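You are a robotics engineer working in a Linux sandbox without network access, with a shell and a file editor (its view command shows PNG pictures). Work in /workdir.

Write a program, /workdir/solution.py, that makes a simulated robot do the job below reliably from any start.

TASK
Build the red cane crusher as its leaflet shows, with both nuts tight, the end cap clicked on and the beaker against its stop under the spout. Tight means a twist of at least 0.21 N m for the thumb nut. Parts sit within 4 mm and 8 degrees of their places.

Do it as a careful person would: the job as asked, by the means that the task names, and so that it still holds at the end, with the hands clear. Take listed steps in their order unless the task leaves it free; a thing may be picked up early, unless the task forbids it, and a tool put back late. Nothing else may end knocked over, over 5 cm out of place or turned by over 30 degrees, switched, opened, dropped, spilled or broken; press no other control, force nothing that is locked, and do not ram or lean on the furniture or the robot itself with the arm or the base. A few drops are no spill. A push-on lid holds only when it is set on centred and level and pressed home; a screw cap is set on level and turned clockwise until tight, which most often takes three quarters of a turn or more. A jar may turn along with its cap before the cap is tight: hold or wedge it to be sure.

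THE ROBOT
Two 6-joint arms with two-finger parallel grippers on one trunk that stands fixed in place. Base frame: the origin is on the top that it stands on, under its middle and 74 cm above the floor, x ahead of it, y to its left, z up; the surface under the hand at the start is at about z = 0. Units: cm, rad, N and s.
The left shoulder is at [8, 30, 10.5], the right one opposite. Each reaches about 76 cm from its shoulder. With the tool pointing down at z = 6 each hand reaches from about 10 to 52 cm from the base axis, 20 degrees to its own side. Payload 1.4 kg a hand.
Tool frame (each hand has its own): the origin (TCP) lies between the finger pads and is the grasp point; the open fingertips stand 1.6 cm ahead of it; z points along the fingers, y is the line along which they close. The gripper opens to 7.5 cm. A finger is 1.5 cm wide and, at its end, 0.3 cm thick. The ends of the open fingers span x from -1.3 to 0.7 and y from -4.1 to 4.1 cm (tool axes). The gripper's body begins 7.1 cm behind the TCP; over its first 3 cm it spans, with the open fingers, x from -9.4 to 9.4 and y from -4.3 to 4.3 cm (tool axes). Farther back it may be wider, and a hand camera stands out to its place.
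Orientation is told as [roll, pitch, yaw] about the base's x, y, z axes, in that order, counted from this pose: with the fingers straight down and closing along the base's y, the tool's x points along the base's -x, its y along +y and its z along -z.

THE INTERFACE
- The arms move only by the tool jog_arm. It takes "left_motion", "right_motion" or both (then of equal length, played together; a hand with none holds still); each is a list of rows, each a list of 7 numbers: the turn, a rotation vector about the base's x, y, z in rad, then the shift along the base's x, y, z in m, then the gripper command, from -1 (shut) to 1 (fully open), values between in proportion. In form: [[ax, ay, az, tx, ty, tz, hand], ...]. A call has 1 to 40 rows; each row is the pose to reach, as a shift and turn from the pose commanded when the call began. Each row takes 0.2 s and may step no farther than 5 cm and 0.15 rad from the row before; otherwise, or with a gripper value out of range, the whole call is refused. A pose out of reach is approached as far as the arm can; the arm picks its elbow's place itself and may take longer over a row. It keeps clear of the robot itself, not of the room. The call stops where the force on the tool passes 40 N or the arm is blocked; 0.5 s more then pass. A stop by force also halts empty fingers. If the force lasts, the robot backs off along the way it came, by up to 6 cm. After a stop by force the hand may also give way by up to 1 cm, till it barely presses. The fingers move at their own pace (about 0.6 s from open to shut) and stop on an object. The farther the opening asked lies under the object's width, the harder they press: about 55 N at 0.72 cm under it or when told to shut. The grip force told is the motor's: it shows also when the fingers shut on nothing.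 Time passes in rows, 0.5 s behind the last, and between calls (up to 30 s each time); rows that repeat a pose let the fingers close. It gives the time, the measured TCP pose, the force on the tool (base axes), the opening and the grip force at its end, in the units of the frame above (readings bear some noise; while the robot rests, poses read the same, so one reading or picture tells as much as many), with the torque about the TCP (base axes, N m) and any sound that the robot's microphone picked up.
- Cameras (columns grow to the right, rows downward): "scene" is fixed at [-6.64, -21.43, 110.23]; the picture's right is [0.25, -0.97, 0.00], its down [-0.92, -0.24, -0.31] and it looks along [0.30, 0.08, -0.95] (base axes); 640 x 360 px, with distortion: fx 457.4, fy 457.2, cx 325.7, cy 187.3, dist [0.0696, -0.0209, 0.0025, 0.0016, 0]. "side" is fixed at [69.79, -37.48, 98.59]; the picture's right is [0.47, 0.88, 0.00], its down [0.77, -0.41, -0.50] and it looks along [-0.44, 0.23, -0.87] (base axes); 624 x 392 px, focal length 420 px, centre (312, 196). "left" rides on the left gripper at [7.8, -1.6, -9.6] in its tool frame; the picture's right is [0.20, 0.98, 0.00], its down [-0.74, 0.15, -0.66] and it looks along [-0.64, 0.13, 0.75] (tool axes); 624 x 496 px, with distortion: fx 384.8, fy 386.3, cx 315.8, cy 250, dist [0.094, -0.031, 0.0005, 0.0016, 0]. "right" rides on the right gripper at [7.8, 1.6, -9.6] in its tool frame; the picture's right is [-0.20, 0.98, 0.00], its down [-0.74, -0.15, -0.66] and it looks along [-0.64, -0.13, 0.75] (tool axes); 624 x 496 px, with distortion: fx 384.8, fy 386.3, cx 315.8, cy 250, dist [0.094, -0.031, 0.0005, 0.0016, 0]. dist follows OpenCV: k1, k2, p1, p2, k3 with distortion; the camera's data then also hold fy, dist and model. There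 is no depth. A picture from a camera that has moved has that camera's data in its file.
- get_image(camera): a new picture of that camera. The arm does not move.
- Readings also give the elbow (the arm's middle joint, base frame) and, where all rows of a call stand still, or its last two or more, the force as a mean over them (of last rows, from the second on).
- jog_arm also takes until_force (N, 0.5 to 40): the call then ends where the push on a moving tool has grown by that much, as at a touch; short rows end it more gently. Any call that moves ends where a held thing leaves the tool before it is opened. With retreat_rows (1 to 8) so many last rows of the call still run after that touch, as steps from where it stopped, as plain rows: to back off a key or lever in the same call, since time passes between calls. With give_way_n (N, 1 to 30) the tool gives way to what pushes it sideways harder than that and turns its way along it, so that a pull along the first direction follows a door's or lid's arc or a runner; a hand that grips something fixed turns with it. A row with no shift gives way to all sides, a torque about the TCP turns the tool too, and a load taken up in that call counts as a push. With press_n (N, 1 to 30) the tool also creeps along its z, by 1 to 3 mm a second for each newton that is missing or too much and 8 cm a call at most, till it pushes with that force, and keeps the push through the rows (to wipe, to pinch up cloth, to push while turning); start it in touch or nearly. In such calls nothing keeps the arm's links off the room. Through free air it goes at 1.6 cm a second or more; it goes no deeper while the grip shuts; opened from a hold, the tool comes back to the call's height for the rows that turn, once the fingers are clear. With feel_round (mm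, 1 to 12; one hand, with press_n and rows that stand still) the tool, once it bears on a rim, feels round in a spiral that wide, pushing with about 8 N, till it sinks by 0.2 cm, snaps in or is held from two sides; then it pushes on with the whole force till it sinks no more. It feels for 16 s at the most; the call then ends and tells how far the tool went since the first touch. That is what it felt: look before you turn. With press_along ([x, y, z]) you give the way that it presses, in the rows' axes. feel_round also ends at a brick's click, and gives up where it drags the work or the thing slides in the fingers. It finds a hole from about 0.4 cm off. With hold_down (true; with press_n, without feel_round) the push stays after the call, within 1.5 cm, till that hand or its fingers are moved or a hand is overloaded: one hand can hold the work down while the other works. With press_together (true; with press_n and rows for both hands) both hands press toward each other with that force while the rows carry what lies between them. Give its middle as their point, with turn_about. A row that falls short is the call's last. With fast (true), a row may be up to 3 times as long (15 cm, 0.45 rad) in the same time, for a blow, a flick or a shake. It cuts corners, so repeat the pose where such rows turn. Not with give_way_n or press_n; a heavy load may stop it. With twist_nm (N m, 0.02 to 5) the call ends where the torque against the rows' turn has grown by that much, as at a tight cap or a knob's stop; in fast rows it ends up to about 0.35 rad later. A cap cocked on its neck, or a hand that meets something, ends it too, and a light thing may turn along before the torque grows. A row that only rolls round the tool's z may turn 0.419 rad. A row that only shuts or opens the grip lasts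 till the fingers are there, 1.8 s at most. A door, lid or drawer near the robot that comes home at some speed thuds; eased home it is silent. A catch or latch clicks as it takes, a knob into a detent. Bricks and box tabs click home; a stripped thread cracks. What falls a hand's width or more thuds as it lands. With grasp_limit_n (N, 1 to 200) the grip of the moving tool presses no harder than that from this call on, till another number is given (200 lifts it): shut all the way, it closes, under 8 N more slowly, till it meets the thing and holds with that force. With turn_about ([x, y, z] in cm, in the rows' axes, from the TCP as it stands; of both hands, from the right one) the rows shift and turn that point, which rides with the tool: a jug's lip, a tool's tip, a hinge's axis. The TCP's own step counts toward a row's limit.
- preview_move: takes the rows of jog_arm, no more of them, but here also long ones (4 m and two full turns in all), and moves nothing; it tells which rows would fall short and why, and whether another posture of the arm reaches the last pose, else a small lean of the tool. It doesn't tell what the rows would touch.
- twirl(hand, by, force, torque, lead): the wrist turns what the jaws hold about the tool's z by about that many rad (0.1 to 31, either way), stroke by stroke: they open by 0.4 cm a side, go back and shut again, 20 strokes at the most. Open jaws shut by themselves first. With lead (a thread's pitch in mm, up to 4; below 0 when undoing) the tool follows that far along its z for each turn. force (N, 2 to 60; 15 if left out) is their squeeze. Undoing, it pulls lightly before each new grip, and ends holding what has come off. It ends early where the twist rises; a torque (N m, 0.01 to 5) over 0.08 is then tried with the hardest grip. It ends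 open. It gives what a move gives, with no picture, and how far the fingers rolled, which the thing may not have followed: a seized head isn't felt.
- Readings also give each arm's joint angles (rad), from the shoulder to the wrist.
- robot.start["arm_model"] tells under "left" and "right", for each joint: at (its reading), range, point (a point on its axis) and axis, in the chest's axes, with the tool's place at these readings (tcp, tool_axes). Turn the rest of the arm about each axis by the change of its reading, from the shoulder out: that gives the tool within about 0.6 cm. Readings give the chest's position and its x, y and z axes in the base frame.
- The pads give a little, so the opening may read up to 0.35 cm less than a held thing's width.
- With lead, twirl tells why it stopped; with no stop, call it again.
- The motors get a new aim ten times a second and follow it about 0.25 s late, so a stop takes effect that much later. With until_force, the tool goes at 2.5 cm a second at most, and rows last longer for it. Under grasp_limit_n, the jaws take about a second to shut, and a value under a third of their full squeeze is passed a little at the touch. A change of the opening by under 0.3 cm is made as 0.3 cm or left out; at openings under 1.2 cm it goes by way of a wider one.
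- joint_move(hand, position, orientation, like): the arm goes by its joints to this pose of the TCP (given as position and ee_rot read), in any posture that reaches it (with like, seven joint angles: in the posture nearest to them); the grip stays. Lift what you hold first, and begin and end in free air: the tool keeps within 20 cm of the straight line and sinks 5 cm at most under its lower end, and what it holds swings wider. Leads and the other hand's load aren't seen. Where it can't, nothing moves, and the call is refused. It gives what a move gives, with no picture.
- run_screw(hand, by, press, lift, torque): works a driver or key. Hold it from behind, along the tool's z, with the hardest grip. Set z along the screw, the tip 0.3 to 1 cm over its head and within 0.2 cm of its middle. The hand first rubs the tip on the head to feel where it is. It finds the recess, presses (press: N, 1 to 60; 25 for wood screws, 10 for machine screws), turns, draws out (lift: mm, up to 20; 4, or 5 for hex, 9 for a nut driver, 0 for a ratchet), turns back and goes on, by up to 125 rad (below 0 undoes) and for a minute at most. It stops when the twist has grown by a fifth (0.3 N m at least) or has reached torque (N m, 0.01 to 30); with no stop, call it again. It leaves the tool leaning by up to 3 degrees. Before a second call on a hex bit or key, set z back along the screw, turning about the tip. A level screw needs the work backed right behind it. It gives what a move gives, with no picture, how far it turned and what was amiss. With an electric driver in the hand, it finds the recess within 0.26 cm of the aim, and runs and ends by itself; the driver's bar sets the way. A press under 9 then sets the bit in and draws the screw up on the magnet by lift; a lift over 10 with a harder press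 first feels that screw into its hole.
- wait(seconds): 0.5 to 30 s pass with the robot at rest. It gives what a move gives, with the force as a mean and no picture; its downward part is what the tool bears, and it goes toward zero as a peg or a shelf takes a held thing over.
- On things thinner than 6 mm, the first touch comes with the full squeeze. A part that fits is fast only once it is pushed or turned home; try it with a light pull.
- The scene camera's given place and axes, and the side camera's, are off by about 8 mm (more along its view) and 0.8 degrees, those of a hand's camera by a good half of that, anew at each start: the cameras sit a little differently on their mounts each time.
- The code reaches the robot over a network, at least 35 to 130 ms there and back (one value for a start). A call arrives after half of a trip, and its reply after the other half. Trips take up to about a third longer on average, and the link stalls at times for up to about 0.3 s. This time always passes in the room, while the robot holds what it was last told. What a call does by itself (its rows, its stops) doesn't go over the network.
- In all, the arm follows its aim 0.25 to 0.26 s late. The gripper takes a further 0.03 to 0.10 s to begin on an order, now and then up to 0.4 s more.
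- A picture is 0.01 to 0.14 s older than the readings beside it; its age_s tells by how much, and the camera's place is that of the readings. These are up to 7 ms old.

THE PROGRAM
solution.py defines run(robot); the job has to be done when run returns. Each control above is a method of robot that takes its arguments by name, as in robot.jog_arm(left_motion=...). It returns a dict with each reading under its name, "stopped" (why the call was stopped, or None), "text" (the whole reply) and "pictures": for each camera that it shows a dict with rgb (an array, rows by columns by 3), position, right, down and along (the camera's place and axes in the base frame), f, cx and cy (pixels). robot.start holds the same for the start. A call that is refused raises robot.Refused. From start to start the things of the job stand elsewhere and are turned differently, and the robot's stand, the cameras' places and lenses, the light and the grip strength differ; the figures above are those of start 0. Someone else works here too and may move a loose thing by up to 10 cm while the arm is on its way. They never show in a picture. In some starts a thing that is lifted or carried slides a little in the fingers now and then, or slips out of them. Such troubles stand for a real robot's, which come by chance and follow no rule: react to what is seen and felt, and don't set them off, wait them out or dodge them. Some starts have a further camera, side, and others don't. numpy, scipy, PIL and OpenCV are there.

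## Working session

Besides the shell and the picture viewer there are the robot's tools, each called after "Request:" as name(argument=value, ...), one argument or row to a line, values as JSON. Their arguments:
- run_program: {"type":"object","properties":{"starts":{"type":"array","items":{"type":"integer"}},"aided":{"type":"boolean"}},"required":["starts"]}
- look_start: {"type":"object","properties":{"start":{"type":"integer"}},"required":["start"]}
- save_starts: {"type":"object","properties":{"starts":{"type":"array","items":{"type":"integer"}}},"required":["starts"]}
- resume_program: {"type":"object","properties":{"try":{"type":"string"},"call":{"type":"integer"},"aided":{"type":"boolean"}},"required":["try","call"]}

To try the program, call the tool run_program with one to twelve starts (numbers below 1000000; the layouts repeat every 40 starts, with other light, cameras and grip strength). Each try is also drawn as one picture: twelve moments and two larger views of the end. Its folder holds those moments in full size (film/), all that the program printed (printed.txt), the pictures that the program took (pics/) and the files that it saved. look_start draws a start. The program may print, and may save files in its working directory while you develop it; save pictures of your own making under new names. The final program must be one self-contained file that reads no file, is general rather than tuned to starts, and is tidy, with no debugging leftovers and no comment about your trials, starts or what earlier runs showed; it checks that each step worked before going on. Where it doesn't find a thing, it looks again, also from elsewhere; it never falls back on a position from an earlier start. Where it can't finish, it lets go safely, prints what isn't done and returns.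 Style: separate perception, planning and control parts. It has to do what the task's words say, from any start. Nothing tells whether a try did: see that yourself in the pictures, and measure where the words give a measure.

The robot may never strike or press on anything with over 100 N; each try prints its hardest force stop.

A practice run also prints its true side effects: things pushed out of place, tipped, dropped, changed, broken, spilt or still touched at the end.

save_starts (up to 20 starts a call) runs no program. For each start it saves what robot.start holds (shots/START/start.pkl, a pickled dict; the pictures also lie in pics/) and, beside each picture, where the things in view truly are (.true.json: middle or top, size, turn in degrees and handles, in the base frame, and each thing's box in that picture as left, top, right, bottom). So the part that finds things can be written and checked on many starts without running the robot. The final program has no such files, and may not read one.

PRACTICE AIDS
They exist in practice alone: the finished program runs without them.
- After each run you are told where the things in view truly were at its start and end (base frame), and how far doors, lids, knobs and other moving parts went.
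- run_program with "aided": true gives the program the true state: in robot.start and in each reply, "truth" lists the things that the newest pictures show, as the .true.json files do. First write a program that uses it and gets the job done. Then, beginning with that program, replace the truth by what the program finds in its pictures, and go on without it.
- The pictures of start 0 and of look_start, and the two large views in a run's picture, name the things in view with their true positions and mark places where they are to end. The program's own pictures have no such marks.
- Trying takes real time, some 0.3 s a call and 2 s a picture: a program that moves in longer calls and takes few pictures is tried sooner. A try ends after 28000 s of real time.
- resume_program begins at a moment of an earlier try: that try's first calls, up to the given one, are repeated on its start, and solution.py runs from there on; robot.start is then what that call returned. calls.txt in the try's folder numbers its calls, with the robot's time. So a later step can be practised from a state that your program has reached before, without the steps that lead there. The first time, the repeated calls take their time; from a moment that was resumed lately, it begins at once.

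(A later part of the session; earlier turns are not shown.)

```bash
cd /workdir && sed -n '70,140p' dev/lib.py; cat dev/devrun.py | head -90
```

```text
def anchored(s):
    run=f'012_start{s}';P,M=survey(run)
    M['left'].values,M['right'].values,v,b=pickle.load(open(f'/workdir/tmp/A{run}.pkl','rb'));C=Calibration.__new__(Calibration);vars(C).update(v,arms=M,pictures=P);C._place_cameras();reball(P,M);return P,M,C,b
def gauge(s,b):
    c,y=tbase(s);return b@inverse(pose((*c,0))@spin(y*DEG))
def crops(P,x,n=3,half=9,size=380):
    x=np.array(x,float);c=[p for p in P if p.shows(x+np.array([[0,0,0],[2,2,0],[-2,-2,0],[2,-2,0],[-2,2,0]]),15).all()];c.sort(key=lambda p:norm(p.eye()-x));out=[]
    for p in c[:n]:
        px,d=p.project(x);k=size/2/(half*p.focal[0]/d)
        out.append(cv2.warpAffine((255*(p.rgb[:,:,::-1]/255.)**0.8).astype(np.uint8),np.array([[-k,0,size/2+k*px[0]],[0,-k,size/2+k*px[1]]]),(size,size),flags=cv2.INTER_CUBIC))
    return out+[np.zeros((size,size,3),np.uint8)]*(n-len(out))
TN={'brass bush':BUSH,'short roll':SHORT_ROLL,'long roll':LONG_ROLL,'spacer sleeve':SLEEVE,'top plate':PLATE,'gear':GEAR,'juice beaker':BEAKER,'thumb nut':NUT,'crank':CRANK,'end cap':CAP}
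def unpack_scene(d):
    K={k.name:k for k in COUNTS};S=Scene(Part(BASE,Frame(d['base'],None)),d['wood'] if isinstance(d['wood'],tuple) else tuple(tuple(d['wood'][h]) for h in HANDS))
    S.boards=[(BOARDS[k],Frame(a,None)) for k,a in d['boards']];S.stands=[(STAND,Frame(a@pose((-2.5*(k>0)*('v2' not in d),0,0)),None)) for k,a in enumerate(d['stands'])];S.clutter=[Solid(*c) for c in d['clutter']]
    S.parts=[Part(K[n],Frame(grounded(S,K[n],a),doubt(3*DEG,.2))) for n,a in d['parts']];return S
def run_truth(run):
    T={}
    for m in pickle.load(open(f'/workdir/runs/{run}/meta.pkl','rb')):
        for t in m['truth'] or []: T.setdefault((t['name'],tuple(np.round(t['centre']))),t)
    return list(T.values())
def compare(s,S,T):
    G=gauge(s,S.base.frame.at);bad=[];seen=set()
    for t in T:
        k=TN.get(t['name'])
        if k:
            c=carry(G,t['centre']);c=[(norm(p.middle()-c),np.arccos(.999999*p.frame.at[2,2])/DEG,i) for i,p in enumerate(S.parts) if p.kind is k]
            e,tl,i=min(c) if c else (99,0,-1);seen.add(i)
            if e>.8 or abs(tl-t['tilt'])>8: bad.append(f"{t['name']}@{t['centre']}/{t['tilt']:.0f}: {e:.1f},{tl:.0f}")
    return bad,[f'{p.kind.name}@{p.middle().round()}' for i,p in enumerate(S.parts) if i not in seen]
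def stage1(run,n=45):
    """far pictures (calibrated), later pictures, scene without parts"""
    f=f'/workdir/tmp/F{run}.pkl';d=pickle.load(open(f'/workdir/runs/{run}/scene.pkl','rb'))
    P,M=survey(run)
    if not os.path.exists(f):
        C=Calibration(M,P[:n]);reball(P[:n],M);S=unpack_scene(d);B=Part(BASE,Frame(find_base(P[:n]),None));C.anchor([B],(20,10,5,3,3,3,3,3,3,2.5,2.5,2))
        G=B.frame.at@inverse(S.base.frame.at);L=[Part(p.kind,Frame(G@p.frame.at,None)) for p in S.parts if p.kind is not GEAR and abs(p.frame.at[2,2])>.9999]
        C.anchor([B]+L,(3,3,2.5,2,1.6));G=S.base.frame.at@inverse(B.frame.at)
        pickle.dump([G@p.frame.at for p in P[:n]],open(f,'wb'))
    for h in HANDS: M[h].values=d['values'][h]
    for p in P: p.frame.at=M[p.hand].camera(p.read)[0];p.frame.cov=doubt(.2*DEG,.08)
    reball(P,M)
    for p,c in zip(P,pickle.load(open(f,'rb'))): p.frame.at=c;p.frame.cov=None
    S=unpack_scene(d);S.found,S.parts=S.parts,[];return P[:n],P[n:],S,M
def runpic(run,n,values,load={}):
    """a run's picture by call number, placed by calibrated arms"""
    meta=pickle.load(open(f'/workdir/runs/{run}/meta.pkl','rb'));files=sorted(glob.glob(f'/workdir/runs/{run}/keep/*.png'),key=lambda f:int(os.path.basename(f).split('_')[0]))[-len(meta):]
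    k=[m['n'] for m in meta].index(n);m=meta[k];L=m['last'];M=models()
    for h in HANDS: M[h].values=values[h]
    rd={h:NOM[h].joints_for(pose(L[h+'_position'],rpy(L[h+'_ee_rot']))) for h in HANDS};q={h:M[h].true_joints(rd[h],load.get(h,0)) for h in HANDS};h=m['cam']
    p=Picture(dict(m['lens'],rgb=cv2.imread(files[k])[:,:,::-1].copy()),h,rd[h],Frame(M[h].tool(q[h])@M[h].mount(),doubt(.2*DEG,.08)),[M[k].balls(q[k],hand_balls(k,L[k+'_opening'])) for k in HANDS])
    p.cams={k:M[k].tool(q[k])@M[k].mount() for k in HANDS};return p
def runall(run,lo=0,hi=10**6,fixed=True):
    """scene after the survey and the pictures between two calls"""
    d=pickle.load(open(f'/workdir/runs/{run}/scene.pkl','rb'));S=unpack_scene(d)
    ns=[m['n'] for m in pickle.load(open(f'/workdir/runs/{run}/meta.pkl','rb')) if lo<=m['n']<=hi];P=[]
    for n in ns:
        p=runpic(run,n,d['values']);p.n=n;P.append(p)
    return S,P
def truth_in(run,S,name):
    s=int(run.split('start')[1])%40;G=gauge(s,S.base.frame.at)
    return [(carry(G,t['centre']),t['tilt'],t['yaw']) for t in pickle.load(open(f'/workdir/runs/{run}/meta.pkl','rb')) and run_truth(run) if name in t['name']]
def ck_scene(f):
    """scene and arm values of a checkpoint"""
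    st=pickle.load(open(glob.glob('/workdir/runs/'+f+'*.pkl')[0],'rb'));K={k.name:k for k in COUNTS};S=unpack_scene(st)
    S.parts=[Part(K[n],Frame(a,c,S.base.frame if k is not None else None),None if k is None else SEATS[k]) for n,a,c,k in st['full']];return S,st['values']
def pics45(run,n=45):
    meta=pickle.load(open(f'/workdir/runs/{run}/meta.pkl','rb'));files=sorted(glob.glob(f'/workdir/runs/{run}/keep/*.png'),key=lambda f:int(os.path.basename(f).split('_')[0]))[-len(meta):]
    M=models();P=[]
    for m,f in list(zip(meta,files))[:n]:
        L=m['last'];q={h:NOM[h].joints_for(pose(L[h+'_position'],rpy(L[h+'_ee_rot']))) for h in HANDS}
import sys,pickle,time,os,importlib.util,traceback,glob
LOG=open('log.txt','w')
def devlog(*a):
    print(*[np.round(x,2) if isinstance(x,(np.ndarray,float)) else x for x in a],file=LOG,flush=True)
class Spy:
    """counts calls, keeps the metadata of pictures"""
    def __init__(s,r): s.r=r;s.start=r.start;s.Refused=r.Refused;s.n=0;s.last=r.start;s.meta=[];s.drive=None;s.rec=[];s.truth=r.start.get('truth')
    def __getattr__(s,k):
        f=getattr(s.r,k)
        def call(**a):
            r=f(**a);s.n+=1
            if k=='get_image':
                c=a['camera'];s.truth=r.get('truth');s.meta.append(dict(n=s.n,cam=c,lens={x:y for x,y in r['pictures'][c].items() if x!='rgb'},last={x:y for x,y in s.last.items() if x not in('pictures','truth','text','arm_model')},truth=r.get('truth')))
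                pickle.dump(s.meta,open('meta.pkl','wb'))
            else:
                s.last=r
                odd=[(x,r[x]) for x in r if not x.startswith(('left_','right_','time_s','text','pictures','truth','chest','head')) and r[x] and 'joints allow' not in x and 'stops so far' not in x and 'stopped in' not in x]
                if odd: devlog('  !',s.n,k,odd)
            return r
        return call
def which_start(robot):
    p=np.r_[robot.start['left_position'],robot.start['right_position']]
    T=pickle.load(open('/workdir/tmp/startpos.pkl','rb'));return min(T,key=lambda s:norm(T[s]-p))
def unpack_scene(d):
    K={k.name:k for k in COUNTS};S=Scene(Part(BASE,Frame(d['base'],None)),d['wood'] if isinstance(d['wood'],tuple) else tuple(tuple(d['wood'][h]) for h in HANDS))
    S.boards=[(BOARDS[k],Frame(a,None)) for k,a in d['boards']];S.stands=[(STAND,Frame(a@pose((-2.5*(k>0)*('v2' not in d),0,0)),None)) for k,a in enumerate(d['stands'])];S.clutter=[Solid(*c) for c in d['clutter']]
    S.parts=[Part(K[n],Frame(grounded(S,K[n],a),doubt(3*DEG,.2))) for n,a in d['parts']];return S
def dev_setup(robot,H):
    s=which_start(robot);d=pickle.load(open(f'/workdir/tmp/scene{s}.pkl','rb'))
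    for h in HANDS:
        t=H.drive.tool(h);az=-SIDE[h]*H.drive.joints(h)[0]
        H.drive.play(h,H.drive.line(h,nudged(t,np.r_[-0.45*heading(az+np.pi/2),-2,0,13]),step=2))
    for h in HANDS: H.arms[h].values=d['values'][h].copy()
    H.scene=unpack_scene(d);H.unseen=[];H.floor=0.;devlog('start',s,os.getcwd());return s
NPIC=[0]
def snap(outlines,part):
    """drawn outlines, one panel a picture"""
    ims=[];name=part.kind.name[:3];centre=part.middle() if part.kind in(PLATE,CRANK) else part.frame.world()[:3,3];half=max(4.5,min(12,1.2*part.kind.shape.size))
    for p in dict.fromkeys(o.picture for o in outlines):
        if centre is None: c,k=p.size/2,1.
        else: c,dep=p.project(centre);k=250/(half*p.focal[0]/dep)
        A=np.array([[-k,0,250+k*c[0]],[0,-k,250+k*c[1]]]);im=cv2.warpAffine((255*(p.rgb[:,:,::-1]/255.)**0.8).astype(np.uint8),A,(500,500),flags=cv2.INTER_CUBIC)
        for o in outlines:
            if o.picture is p and len(o.rows):
                for x in o.lay()[1]@A[:,:2].T+A[:,2]: cv2.circle(im,tuple(np.round(x*16).astype(int)),11,(255,255,0),-1,cv2.LINE_AA,4)
        ims.append(im)
    NPIC[0]+=1;devlog('  v%03d'%NPIC[0]);ims and cv2.imwrite('v%03d_%s.jpg'%(NPIC[0],name),np.hstack(ims))
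REC=[]
def record(drive):
    play=drive.play
    def logged(hand,*a,**k):
        r=play(hand,*a,**k);R=drive.readings
        REC.append(dict(hand=hand,aim=drive.aim[hand].copy(),read=drive.read(hand),f=R[hand+'_ft_force'],m=R[hand+'_moment'],load=drive.load[hand],stop=r,t=R['time_s']));pickle.dump(REC,open('rec.pkl','wb'));return r
    drive.play=logged
def save_state(W,robot,tag):
    """checkpoint for resume_program"""
    S=W.scene;d=W.drive
    part=lambda p:(p.kind.name,p.frame.at,p.frame.cov,SEATS.index(p.seat) if p.seat else None)
    st=dict(v2=1,values={h:W.arms[h].values for h in HANDS},base=S.base.frame.at,wood=S.wood,boards=[(1 if len(sh.fine)>1 else -1,f.at) for sh,f in S.boards],stands=[f.at for _,f in S.stands],clutter=[(c.at,c.half,c.round) for c in S.clutter],parts=[],
        full=[part(p) for p in S.parts],held={h:part(p) for h,p in W.held.items()},drive={k:getattr(d,k) for k in('aim','lead','push','asked','load','wish','readings','lenses')},more={k:getattr(W,k) for k in('done',) if hasattr(W,k)})
    st['drive']['readings']={k:v for k,v in d.readings.items() if k not in('pictures','truth','arm_model')}
    pickle.dump(st,open('ck_%03d_%s.pkl'%(robot.n,tag),'wb'));devlog('== checkpoint',robot.n,tag,'t=%.0f cpu=%.0f'%(d.readings['time_s'],time.process_time()))
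def resume(robot,f):
    st=pickle.load(open(glob.glob('/workdir/runs/'+f+'*.pkl')[0],'rb'));K={k.name:k for k in COUNTS}
    robot.start=dict(st['drive']['readings'],pictures=st['drive']['lenses']);robot.last=robot.start;robot.n=int(f.split('ck_')[1][:3]);W=Builder(robot);S=W.scene=unpack_scene(st)
    for h in HANDS: W.arms[h].values=st['values'][h]
    W.unseen=[];W.floor=0.;vars(W.drive).update(st['drive']);vars(W).update(st['more'])
    S.parts=[Part(K[n],Frame(a,c,S.base.frame if k is not None else None),None if k is None else SEATS[k]) for n,a,c,k in st['full']]
    W.held={h:Part(K[n],Frame(a,c,Frame(W.drive.tool(h)@W.arms[h].mount(),None))) for h,(n,a,c,k) in st['held'].items()};return W

def dump_scene(W,f):
    S=W.scene
    pickle.dump(dict(v2=1,values={h:W.arms[h].values for h in HANDS},base=S.base.frame.at,wood=S.wood,boards=[(1 if len(sh.fine)>1 else -1,fr.at) for sh,fr in S.boards],stands=[fr.at for _,fr in S.stands],clutter=[(c.at,c.half,c.round) for c in S.clutter],parts=[(p.kind.name,p.frame.at) for p in S.parts]),open(f,'wb'))
def full(robot,ck=None,last=20):
    robot=Spy(robot);t0=time.time();W=resume(robot,ck) if ck else Builder(robot);end='done'
    try:
        if not ck: W.survey();dump_scene(W,'scene.pkl');devlog('missing',[k.name for k in W.scene.missing()])
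        for seat in SEATS[W.done:last]:
            save_state(W,robot,'s%02d'%W.done);devlog('real %.0f'%(time.time()-t0));W.persist(seat);W.done+=1
    except Trouble as e: end=str(e)
    except Exception as e: devlog(traceback.format_exc());end=repr(e)
    save_state(W,robot,'end')
    try: W.leave()
    except Exception as e: devlog(traceback.format_exc())
    LOG.flush();T=sum('TROUBLE' in l for l in open('log.txt'))
    print(W.done,end,'| %d troubles, %d pics, real %.0f cpu %.0f sim %.0f'%(T,len(robot.meta),time.time()-t0,time.process_time(),W.drive.readings['time_s']))
```

```bash
cd /workdir && cat > tmp/c1.py <<'E'
exec(open('dev/lib.py').read())
out=[];info=[]
for d in sorted(glob.glob('runs/02[7-9]_start*')):
    run=os.path.basename(d);c18=glob.glob(d+'/ck_*_s18.pkl');c19=glob.glob(d+'/ck_*_s19.pkl')
    if not(c18 and c19 and os.path.isdir(d+'/keep')): continue
    a,b=[int(os.path.basename(x[0]).split('_')[1]) for x in(c18,c19)]
    S,V=ck_scene(run+'/ck_*_s18');meta=pickle.load(open(d+'/meta.pkl','rb'))
    ns=[m['n'] for m in meta if a<m['n']<b and 2.1<m['last'][m['cam']+'_opening']<2.4 and m['last'][m['cam']+'_grip_force']>20]
    print(run,ns)
    try: p=runpic(run,ns[-1 if len(ns)<4 else 1],V)
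    except Exception as e: print(e);continue
    M=Arm(p.hand);M.values=V[p.hand];c=carry(p.frame.at@inverse(M.mount()),(0,0,1.));px,dep=p.project(c);k=140/(2.3*p.focal[0]/dep)
    im=cv2.warpAffine((255*(p.rgb[:,:,::-1]/255.)**0.6).astype(np.uint8),np.array([[-k,0,140+k*px[0]],[0,-k,140+k*px[1]]]),(280,280),flags=cv2.INTER_CUBIC);cv2.putText(im,run[2:],(3,15),0,.5,(0,255,255),1);out.append(im)
mont(out,4,'tmp/a.png',1)
E
python3 tmp/c1.py
```

```text
027_start12 [1013, 1019]
027_start20 [928, 933]
027_start28 [895, 918, 921]
027_start29 [906, 928, 933]
027_start31 [1104, 1127, 1131]
028_start0 [1396, 1401]
028_start22 [1278, 1303, 1307]
028_start31 [1147, 1169, 1175]
028_start32 [1391, 1413, 1418]
029_start41 [989, 994, 998, 1003, 1008, 1013, 1018, 1023, 1036, 1039, 1067, 1126, 1149, 1155]
029_start43 [1001, 1006, 1010, 1038, 1043, 1047, 1052, 1057, 1062, 1067, 1072, 1084, 1119, 1142, 1146, 1150, 1156, 1161]
029_start45 [1224, 1228]
029_start73 [959, 995, 1016, 1053, 1057, 1061, 1066, 1071, 1080, 1085, 1089, 1094, 1099, 1104, 1109, 1114, 1126, 1151, 1176, 1181]
029_start75 [876, 880]
029_start78 [1070, 1075]
029_start79 [924, 928]
```

View /workdir/tmp/a.png

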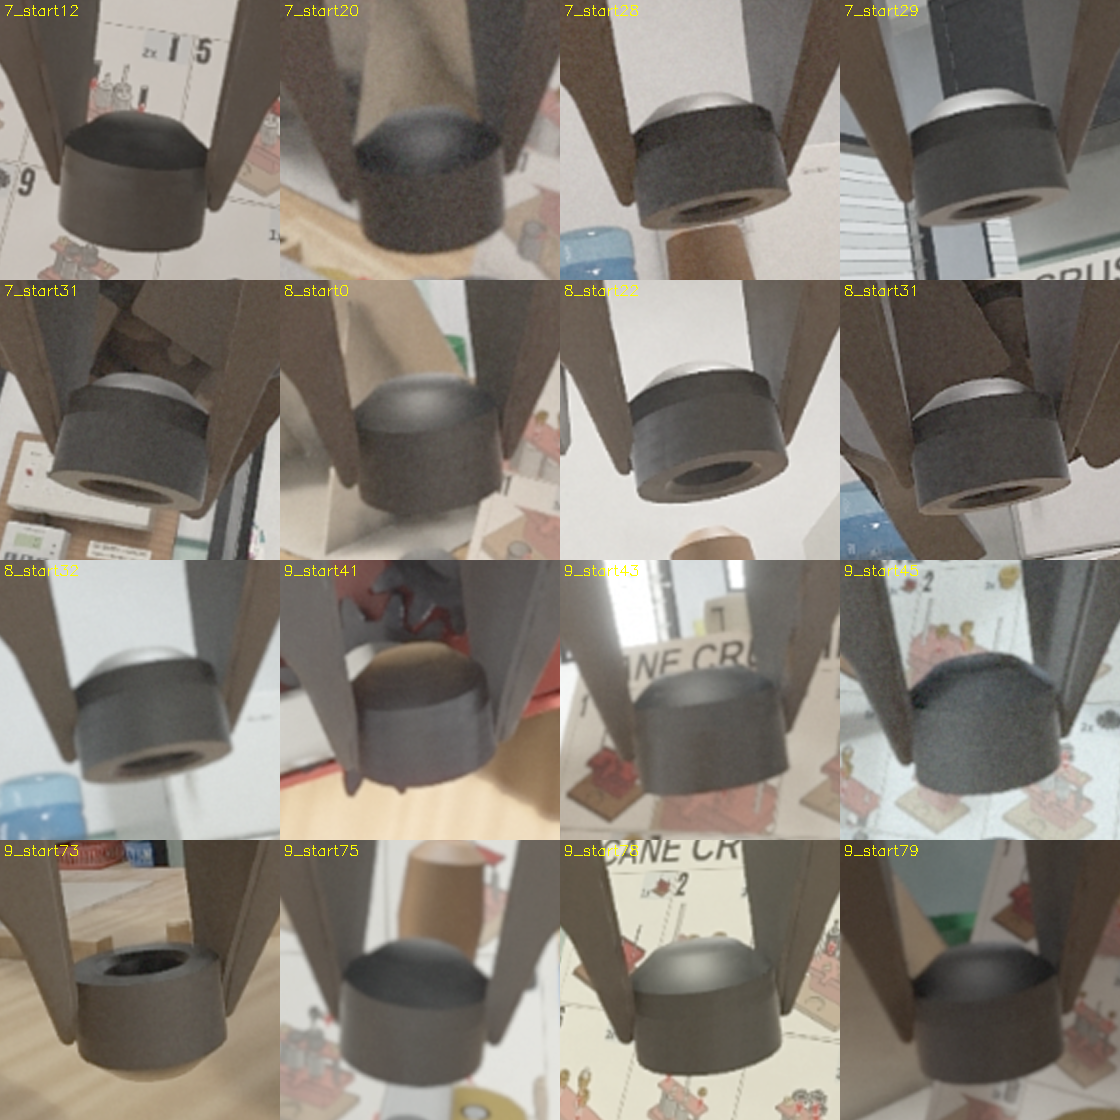

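```bash
cd /workdir && cp -r src bak/src_ctx14a && cat dev/sub.py && sed -n '1,211p' src/a_geom.py | grep -n "^def \|^class \|    def " | head -70; sed -n '/^def unhidden/,/^$/p' src/a_geom.py src/d_sight.py
```

```text
def sub(f,a,b,n=1):
    f=f if '/' in f else [x for x in __import__('glob').glob('/workdir/src/%s*.py'%f)][0]
    s=open(f).read();assert a in s,(f,a);open(f,'w').write(s.replace(a,b) if n==0 else s.replace(a,b,n))
def between(f,a,b,new):
    """replace from the start of a up to (not including) b; b None = to the end"""
    f=f if '/' in f else [x for x in __import__('glob').glob('/workdir/src/%s*.py'%f)][0]
    s=open(f).read();i=s.index(a);j=len(s) if b is None else s.index(b,i+1);open(f,'w').write(s[:i]+new+s[j:])
21:def log(*words):
25:def snap(*words):
29:class Trouble(Exception):
33:class Missed(Trouble):
37:class Lost(Trouble):
45:def norm(v, keep=False):
50:def unit(v):
55:def dot(a, b):
59:def wrap(angle, period=2 * np.pi):
63:def skew(v):
69:def rot(vector):
77:def rot_about(axis, angle):
81:def rotvec(matrix):
85:def rot_onto(a, b):
91:def pose(position=(0, 0, 0), axes=np.eye(3)):
98:def inverse(t):
103:def carry(t, points):
111:def shifted(t, by):
115:def nudged(t, step):
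120:def step_between(a, b):
125:def turn_about(point, axes):
129:def yaw_of(t):
133:def heading(angle):
138:def lattice(*axes):
143:class Solid:
152:    def moved(self, t):
155:    def distance(self, points):
164:    def holds(self, points):
171:    def span(self, eye, rays):
186:def _circle_span(origin, rays, radius):
193:def tube(radius, z0, z1, bore=0.0, at=(0, 0), smooth=False):
198:def block(xs, ys, zs, bores=(), smooth=False):
203:def rod(a, b, radius):
208:def spin(angle):
def unhidden(points, eye, solids):
    """Which points no solid hides from the eye."""
    seen, rays = np.ones(len(points), bool), points - eye
    if len(points) and len(solids):
        middles, halves = np.array([s.at[:3, 3] for s in solids]), np.array([s.half for s in solids])
        for solid in itertools.compress(solids, in_the_way(middles - eye, norm(halves), rays)):
            enter, leave = solid.span(eye, rays)
            seen &= ~((enter < leave - 1e-6) & (enter < 1) & (leave > 0))
    return seen
```

```bash
cd /workdir && cat > tmp/ed1.py <<'E'
exec(open('/workdir/dev/sub.py').read())
sub('c_shape','''@dataclass(eq=False)
class Grip:''','''class Domed(Shape):
    """A shape with a dome on top: the piece of a ball about a point of its axis that stands over a level."""

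    def __init__(self, fine, rough, rings, middle, radius, level):
        super().__init__(fine, rough, rings)
        self.dome = middle * Z, radius, level

    def edges(self, eye):
        rows, (middle, radius, level) = super().edges(eye), self.dome
        rays = unit(eye - rows[:, :3])
        nearest = rows[:, :3] + np.maximum(dot(middle - rows[:, :3], rays), 0)[:, None] * rays
        hidden = (norm(nearest - middle) < radius) & (nearest[:, 2] > level)
        facing = pose(middle, rot_onto(Z, unit(eye - middle)))
        outline = self.placed(self._ring((0, 0), radius, radius ** 2 / norm(eye - middle)), facing)
        return np.r_[rows[~hidden], outline[outline[:, 2] > level]]


@dataclass(eq=False)
class Grip:''')
sub('c_shape','''CAP = Kind("end cap", Shape([tube(1.2, 0, 1.25)], [tube(1.2, 0, 1.6)], rings=[(0, 0, 0, 0.66, -1)]), ("black",),
           (0, 180, 90), 0, [Grip((0, 0, 0.75), 2.4, past=(0.5, 0.55))], ((0, 0), (20, 0), (90, 90), (103, 90)))''',
'''CAP = Kind("end cap", Domed([tube(1.2, 0, 1.25)], [tube(1.2, 0, 1.6)], [(0, 0, 0, 0.66, -1)], 0.0, 1.65, 1.25),
           ("black",), (0, 180, 90), 0, [Grip((0, 0, 0.75), 2.4, past=(0.5, 0.55))],
           ((0, 0), (20, 0), (90, 90), (103, 90)))''')
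E
python3 tmp/ed1.py; cat > tmp/c2.py <<'E'
exec(open('dev/lib.py').read())
import io
cases=[]
for d in sorted(glob.glob('runs/02[7-9]_start*')):
    run=os.path.basename(d);c18=glob.glob(d+'/ck_*_s18.pkl');c19=glob.glob(d+'/ck_*_s19.pkl')
    if not(c18 and c19 and os.path.isdir(d+'/keep')): continue
    a,b=[int(os.path.basename(x[0]).split('_')[1]) for x in(c18,c19)]
    S,V=ck_scene(run+'/ck_*_s18');meta=pickle.load(open(d+'/meta.pkl','rb'))
    ns=[m['n'] for m in meta if a<m['n']<b and 2.1<m['last'][m['cam']+'_opening']<2.4 and m['last'][m['cam']+'_grip_force']>20]
    p=runpic(run,ns[-2],V);M=Arm(p.hand);M.values=V[p.hand];p.frame.cov=None
    tool=p.frame.at@inverse(M.mount());steps=np.arange(-1,1.01,.1);sh=lattice(steps,[-.1,0,.1],steps)@tool[:3,:3].T
    plain=Shape([tube(1.2,0,1.25)],rings=[(0,0,0,.66,-1)])
    lean=float([l for l in open(d+'/log.txt') if l.startswith('LEG 18')][-1].split(']')[1].split()[0])
    best=max((refine(plain,seek(plain,tool@pose((0,0,.9),rot_about(Y,s*lean*DEG)@rot_about(X,np.pi))@pose((0,0,-.75)),[p],sh)[1],[p],(),doubt(1*DEG,.2)) for s in(-1,1)),key=lambda r:r[1])
    cases.append((run,p,best[2].at));print(run,lean,round(best[1],2))
res={}
for top in (1.6,1.65,1.7,1.75,1.8):
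    row=[]
    for a in (.95,1.0,1.05,1.1,1.15,1.2):
        h=top-1.25;R=(a*a+h*h)/2/h;sp=Domed([tube(1.2,0,1.25)],None,[(0,0,0,.66,-1)],top-R,R,1.25)
        row.append(np.mean([refine(sp,at,[p],(),doubt(1*DEG,.1),(2.5,2,2,1.6))[1] for _,p,at in cases]))
    print(top,np.round(row,3).tolist())
pickle.dump(cases,open('tmp/capcases.pkl','wb'))
E
python3 tmp/c2.py 2>&1 | tail -24
```

```text
027_start12 37.5 0.84
027_start20 30.0 0.8
027_start28 67.5 0.66
027_start29 67.5 0.74
027_start31 67.5 0.55
028_start0 37.5 0.6
028_start22 75.0 0.7
028_start31 67.5 0.71
028_start32 67.5 0.61
029_start41 75.0 0.76
029_start43 67.5 0.64
029_start45 37.5 0.52
029_start73 75.0 0.77
029_start75 30.0 0.71
029_start78 37.5 0.49
029_start79 37.5 0.63
1.6 [0.649, 0.658, 0.663, 0.674, 0.68, 0.683]
1.65 [0.654, 0.661, 0.674, 0.682, 0.686, 0.686]
1.7 [0.663, 0.672, 0.682, 0.688, 0.691, 0.693]
1.75 [0.667, 0.681, 0.689, 0.698, 0.699, 0.7]
1.8 [0.68, 0.69, 0.698, 0.703, 0.706, 0.707]
```

```bash
cd /workdir && cat > tmp/c3.py <<'E'
exec(open('dev/lib.py').read())
cases=pickle.load(open('tmp/capcases.pkl','rb'))
def mk(top,a,lev,r=1.2):
    h=top-lev;R=(a*a+h*h)/2/h;return Domed([tube(r,0,lev)],None,[(0,0,0,.66,-1)],top-R,R,lev)
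for lev in (1.2,1.25,1.3):
  for top in (1.75,1.8,1.85,1.9,1.95):
    print(lev,top,[round(np.mean([refine(mk(top,a,lev),at,[p],(),doubt(1*DEG,.1),(2.5,2,2,1.6))[1] for _,p,at in cases]),3) for a in (1.05,1.1,1.15,1.2)])
sp=mk(1.85,1.15,1.25)
mont([draw(Outline(p,sp,refine(sp,at,[p],(),doubt(1*DEG,.1),(2.5,2,2,1.6))[2]),250,1.3) for _,p,at in cases],4,'tmp/a.png',1)
E
python3 tmp/c3.py 2>&1 | sed 's/np.float64//g' | tail -24
```

```text
1.2 1.75 [(0.621), (0.628), (0.646), (0.641)]
1.2 1.8 [(0.64), (0.646), (0.641), (0.644)]
1.2 1.85 [(0.632), (0.64), (0.645), (0.645)]
1.2 1.9 [(0.633), (0.636), (0.638), (0.636)]
1.2 1.95 [(0.617), (0.618), (0.613), (0.603)]
1.25 1.75 [(0.689), (0.698), (0.699), (0.7)]
1.25 1.8 [(0.698), (0.703), (0.706), (0.707)]
1.25 1.85 [(0.7), (0.701), (0.706), (0.705)]
1.25 1.9 [(0.692), (0.695), (0.692), (0.682)]
1.25 1.95 [(0.671), (0.665), (0.656), (0.644)]
1.3 1.75 [(0.718), (0.726), (0.729), (0.73)]
1.3 1.8 [(0.729), (0.733), (0.735), (0.739)]
1.3 1.85 [(0.737), (0.738), (0.738), (0.732)]
1.3 1.9 [(0.73), (0.731), (0.724), (0.713)]
1.3 1.95 [(0.708), (0.698), (0.686), (0.671)]
```

View /workdir/tmp/a.png

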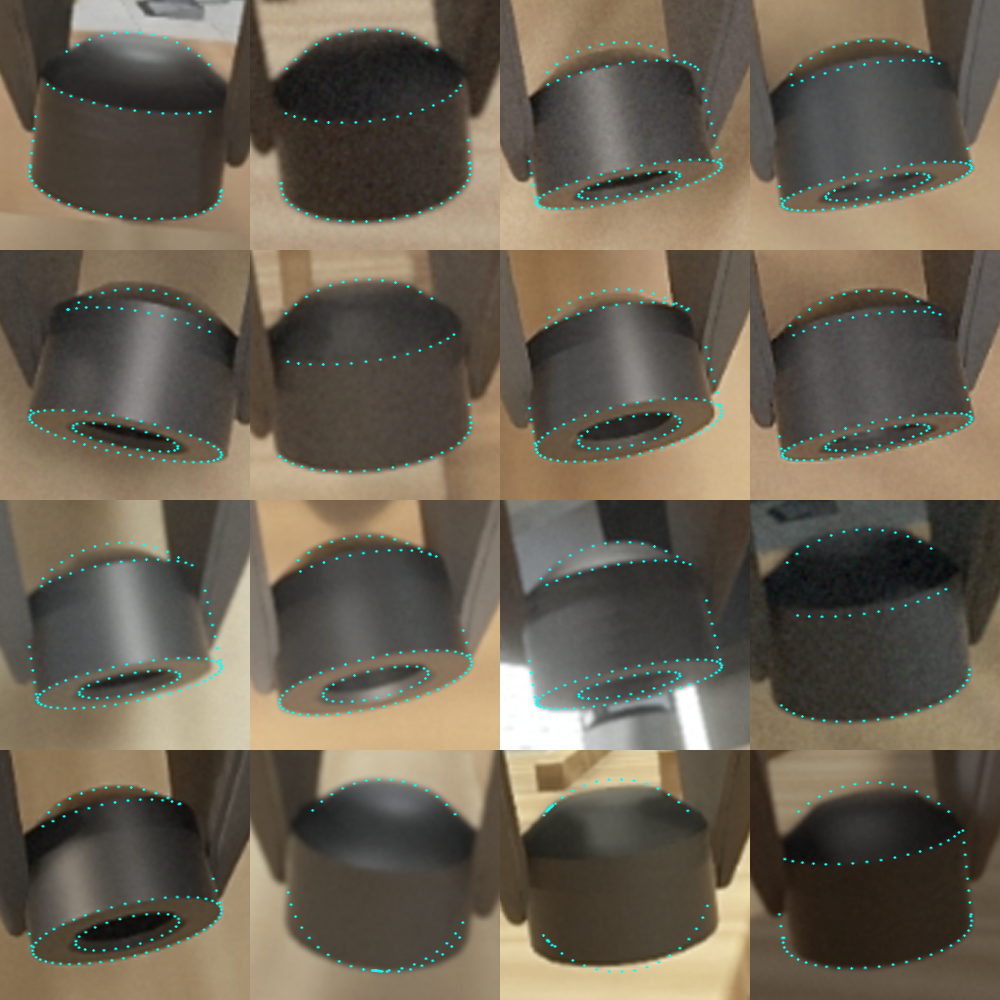

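```bash
cd /workdir && cat > tmp/c4.py <<'E'
exec(open('dev/lib.py').read())
print([ (t['size'],t['tilt'],t['centre']) for s in (1,2,3) for t in truth(s) if t['name']=='end cap'])
cases=pickle.load(open('tmp/capcases.pkl','rb'))
def mk(top,a,lev,r=1.2,bore=.66):
    h=top-lev;R=(a*a+h*h)/2/h;return Domed([tube(r,0,lev)],None,[(0,0,0,bore,-1)],top-R,R,lev)
sp=mk(1.8,1.15,1.35);new=[]
for run,p,at in cases:
    tool=p.frame.at@inverse(Arm(p.hand).mount());steps=np.arange(-.8,.81,.1);sh=lattice(steps,[-.1,0,.1],steps)@tool[:3,:3].T
    lean=float([l for l in open('runs/'+run+'/log.txt') if l.startswith('LEG 18')][-1].split(']')[1].split()[0])
    r=[refine(sp,seek(sp,tool@pose((0,0,.9),rot_about(Y,s*lean*DEG)@rot_about(X,np.pi))@pose((0,0,-.75)),[p],sh)[1],[p],(),doubt(2*DEG,.2),(3,3,2.5,2,1.6)) for s in(-1,1)]
    new.append((run,p,max(r,key=lambda r:r[1])[2].at));print(round(r[0][1],2),round(r[1][1],2),end=' | ')
cases=new;pickle.dump(cases,open('tmp/capcases.pkl','wb'))
f=lambda v:np.mean([refine(mk(*v),at,[p],(),doubt(2*DEG,.15),(2.5,2,2,1.6))[1] for _,p,at in cases])
v=np.array([1.8,1.15,1.35,1.2,.66]);best=f(v)
for step in (.04,.04,.02,.02,.01):
    for k in range(5):
        for s in (-1,1):
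            w=v.copy();w[k]+=s*step;g=f(w)
            if g>best: v,best=w,g
    print(v,best)
sp=mk(*v)
mont([draw(Outline(p,sp,refine(sp,at,[p],(),doubt(2*DEG,.15),(2.5,2,2,1.6))[2]),200,1.3) for _,p,at in cases],4,'tmp/a.png',1)
E
python3 tmp/c4.py 2>&1 | sed 's/np.float64//g' | tail -24
```

```text
[]
0.35 0.85 | 0.77 0.93 | 0.4 0.68 | 0.34 0.64 | 0.19 0.63 | 0.39 0.4 | 0.38 0.8 | 0.37 0.74 | 0.3 0.71 | 0.41 0.57 | 0.33 0.41 | 0.56 0.79 | 0.39 0.48 | 0.4 0.41 | 0.41 0.38 | 0.33 0.45 | [1.84 1.11 1.39 1.24 0.7 ] 0.6477590463772521
[1.84 1.11 1.39 1.24 0.74] 0.6502153501478036
[1.84 1.11 1.39 1.24 0.76] 0.6508512621215035
[1.84 1.11 1.39 1.24 0.76] 0.6508512621215035
[1.84 1.11 1.39 1.25 0.76] 0.6539530378257048
```

View /workdir/tmp/a.png

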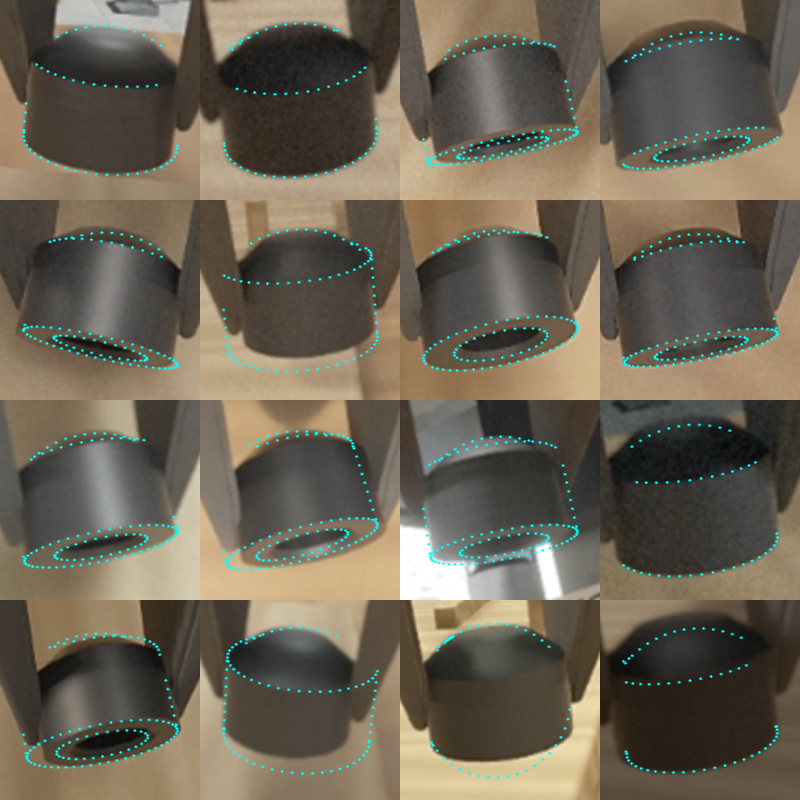

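```bash
cd /workdir && cat > tmp/c5.py <<'E'
exec(open('dev/lib.py').read())
for run in ('029_start43','029_start41','028_start0'):
    print([ (t['name'],t['size'],t['tilt'],t['centre']) for t in run_truth(run) if 'cap' in t['name']][:3])
cases=[]
for d in sorted(glob.glob('runs/02[7-9]_start*')):
    run=os.path.basename(d);c18=glob.glob(d+'/ck_*_s18.pkl');c19=glob.glob(d+'/ck_*_s19.pkl')
    if not(c18 and c19 and os.path.isdir(d+'/keep')): continue
    a,b=[int(os.path.basename(x[0]).split('_')[1]) for x in(c18,c19)]
    meta=pickle.load(open(d+'/meta.pkl','rb'));by={m['n']:m for m in meta}
    ns=[m['n'] for m in meta if a<m['n']<b and 2.1<m['last'][m['cam']+'_opening']<2.4 and m['last'][m['cam']+'_grip_force']>20 and m['n']+1 in by and by[m['n']+1]['cam']!=m['cam']]
    print(run,ns)
    if ns: cases.append((run,ns))
pickle.dump(cases,open('tmp/cappairs.pkl','wb'))
E
python3 tmp/c5.py 2>&1 | tail -24
```

```text
[]
[]
[]
027_start12 [1019]
027_start20 [933]
027_start28 [921]
027_start29 [933]
027_start31 [1131]
028_start0 [1401]
028_start22 []
028_start31 [1175]
028_start32 [1418]
029_start41 [994, 998, 1003, 1008, 1013, 1018, 1023, 1039, 1155]
029_start43 [1006, 1010, 1043, 1047, 1052, 1057, 1062, 1067, 1072, 1146, 1150, 1156, 1161]
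029_start45 [1228]
029_start73 [1057, 1061, 1066, 1071, 1085, 1089, 1094, 1099, 1104, 1109, 1114, 1181]
029_start75 [880]
029_start78 [1075]
029_start79 [928]
```

```bash
cd /workdir && cat > tmp/ed2.py <<'E'
exec(open('/workdir/dev/sub.py').read())
between('g_track','def find_in_hand(','def find_crusher(','''def find_in_hand(part, pictures, mount, screens=()):
    """Fits a held part's pose to pictures, the first of which is its own hand's; it may have slid and swung between the
    pads. Tells how well it then agrees with them."""
    shape, before, pads = part.kind.shape, part.frame.at, inverse(mount)
    part.frame.parent, camera = pictures[0].frame, pictures[0].frame.at
    kept = [picture.frame.cov for picture in pictures]
    for picture in pictures:
        picture.frame.cov = None

    def settled(start, reaches):
        part.frame.at = start
        for some in (reaches, (2.5, 2, 1.6)):
            outlines = [Outline(picture, shape, part.frame, screens) for picture in pictures]
            settle(outlines, {part.frame: start}, some, keep=False)
        return agreement(outlines)[0], part.frame.at

    fit, at = settled(before, (2.5,))
    if fit < 0.75:
        fit, at = max((fit + 0.05, at), settled(before, (6, 3, 3)), key=lambda found: found[0])
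    if fit < 0.6:
        steps = np.arange(-1.0, 1.01, 0.1)
        shifts = lattice(steps, [0], steps) @ (camera @ pads)[:3, :3].T
        swings = turn_about(carry(pads, 0.7 * Z), rot_about(pads[:3, 1], np.arange(-45, 46, 3) * DEG))
        found = [seek(shape, camera @ swing @ before, pictures, shifts, screens) for swing in swings]
        for _, start in sorted(found, key=lambda each: -each[0])[:4]:
            other_fit, other = settled(inverse(camera) @ start, (3, 3))
            if other_fit > max(fit + 0.1, 0.5):
                fit, at = other_fit, other
    part.frame.at = at
    for picture, cov in zip(pictures, kept):
        picture.frame.cov = cov
    log("hold", round(fit, 2), step_between(mount @ before, mount @ at) * [57, 57, 57, 1, 1, 1], len(pictures))
    return fit


''')
sub('k_work','find_in_hand(part, picture, self','find_in_hand(part, [picture], self')
sub('k_work','''        modelled = pictures[0].frame.at
        if find_crusher(self.scene, pictures, part)[base][0] < 0.3:
            raise Trouble("the crusher is not where it was")
''','''        modelled, found = pictures[0].frame.at, find_crusher(self.scene, pictures, part)
        if found[base][0] < 0.3:
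            raise Trouble("the crusher is not where it was")
        if self.watched and found[part][0] < 0.55:
            find_in_hand(part, pictures, self.arm.mount(), self.scene.screens())
            find_crusher(self.scene, pictures, part)
''')
E
python3 tmp/ed2.py; grep -n "find_in_hand" src/*.py dev/*.py | cut -c1-120; sed -n '/^def rot_about/,/^def rotvec/p;/^def turn_about/,/^def yaw_of/p' src/a_geom.py
cat > tmp/c6.py <<'E'
exec(open('dev/lib.py').read())
def mk(top,a,lev,r=1.2,bore=.66):
    h=top-lev;R=(a*a+h*h)/2/h;return Domed([tube(r,0,lev)],None,[(0,0,0,bore,-1)],top-R,R,lev)
CAP.shape=mk(1.8,1.15,1.32)
cases=[]
for run,ns in pickle.load(open('tmp/cappairs.pkl','rb')):
    S,V=ck_scene(run+'/ck_*_s18');n=ns[-1] if run!='029_start43' else 1006
    P=[runpic(run,k,V) for k in (n,n+1)];M=Arm(P[0].hand);M.values=V[P[0].hand];mount=M.mount()
    find_crusher(S,P);tool=P[0].frame.at@inverse(mount)
    ax=tool[:3,:3].T@Z;ax=unit(ax*[1,0,1]);held=pose((0,0,.9),rot_onto(Z,ax))@pose((0,0,-.75))
    part=Part(CAP,Frame(inverse(mount)@held,doubt(3*DEG,.2),P[0].frame))
    steps=np.arange(-1,1.01,.08);at=seek(CAP.shape,part.frame.world(),P,lattice(steps,[-.16,-.08,0,.08,.16],steps)@tool[:3,:3].T,S.screens())[1]
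    for p in P: p.frame.cov=doubt(.03*DEG,.02)
    w,fit,fr=refine(CAP.shape,at,P,S.screens(),doubt(2*DEG,.2),(3,3,2.5,2,1.6));print(run,round(fit,2),round(w),(fr.at[:2,2]/DEG).round(1))
    cases.append((run,P,fr.at,S.screens()))
f=lambda v:np.mean([refine(mk(*v),at,P,sc,doubt(2*DEG,.15),(2.5,2,2,1.6))[1] for _,P,at,sc in cases])
v=np.array([1.8,1.15,1.32,1.2,.66]);best=f(v)
for step in (.04,.04,.02,.02,.01):
    for k in range(5):
        for s in (-1,1):
            w=v.copy();w[k]+=s*step;g=f(w)
            if g>best: v,best=w,g
    print(v,best)
sp=mk(*v);ims=[]
for _,P,at,sc in cases:
    fr=refine(sp,at,P,sc,doubt(2*DEG,.15),(2.5,2,2,1.6))[2]
    ims+=[draw(o,170,1.3) if len(o.rows) else np.zeros((170,170,3),np.uint8) for o in (Outline(p,sp,fr,sc) for p in P)]
mont(ims,6,'tmp/a.png',1)
E
python3 tmp/c6.py 2>&1 | tail -24
```

```text
src/g_track.py:27:def find_in_hand(part, pictures, mount, screens=()):
src/k_work.py:78:        if find_in_hand(part, [picture], self.arms[hand].mount()) < least:
src/k_work.py:178:            find_in_hand(part, pictures, self.arm.mount(), self.scene.screens())
dev/fake.py:28:def find_in_hand(part,picture,mount): part.frame.parent=picture.frame;return 1.
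def rot_about(axis, angle):
    return rot(np.asarray(angle, float)[..., None] * axis)


def rotvec(matrix):
def turn_about(point, axes):
    return pose(point - axes @ point, axes)


def yaw_of(t):
027_start12 0.92 74 [-2.4  1.2]
027_start20 0.79 81 [-0.1 -0.3]
027_start28 0.8 117 [-0.5 -0.3]
027_start29 0.79 110 [-0.2  0.1]
027_start31 0.81 135 [0.3 0.7]
028_start0 0.68 69 [-1.9 -0.9]
028_start31 0.79 132 [-0.6  0.5]
028_start32 0.75 116 [0.1 1.1]
029_start41 0.81 121 [-0.6 -0.2]
029_start43 0.68 67 [-0.4 -0.6]
029_start45 0.74 69 [-0.8 -1.2]
029_start73 0.78 108 [0.2 0.1]
029_start75 0.85 72 [-2.   1.8]
029_start78 0.84 71 [-1.6 -1.7]
029_start79 0.78 74 [ 0.6 -1.1]
[1.8  1.15 1.28 1.16 0.66] 0.8105810286801844
[1.84 1.15 1.28 1.16 0.7 ] 0.8158238850566641
[1.84 1.17 1.28 1.18 0.7 ] 0.8165574153777604
[1.82 1.19 1.28 1.18 0.72] 0.8176547909848335
[1.83 1.18 1.29 1.17 0.72] 0.8202449537242024
```

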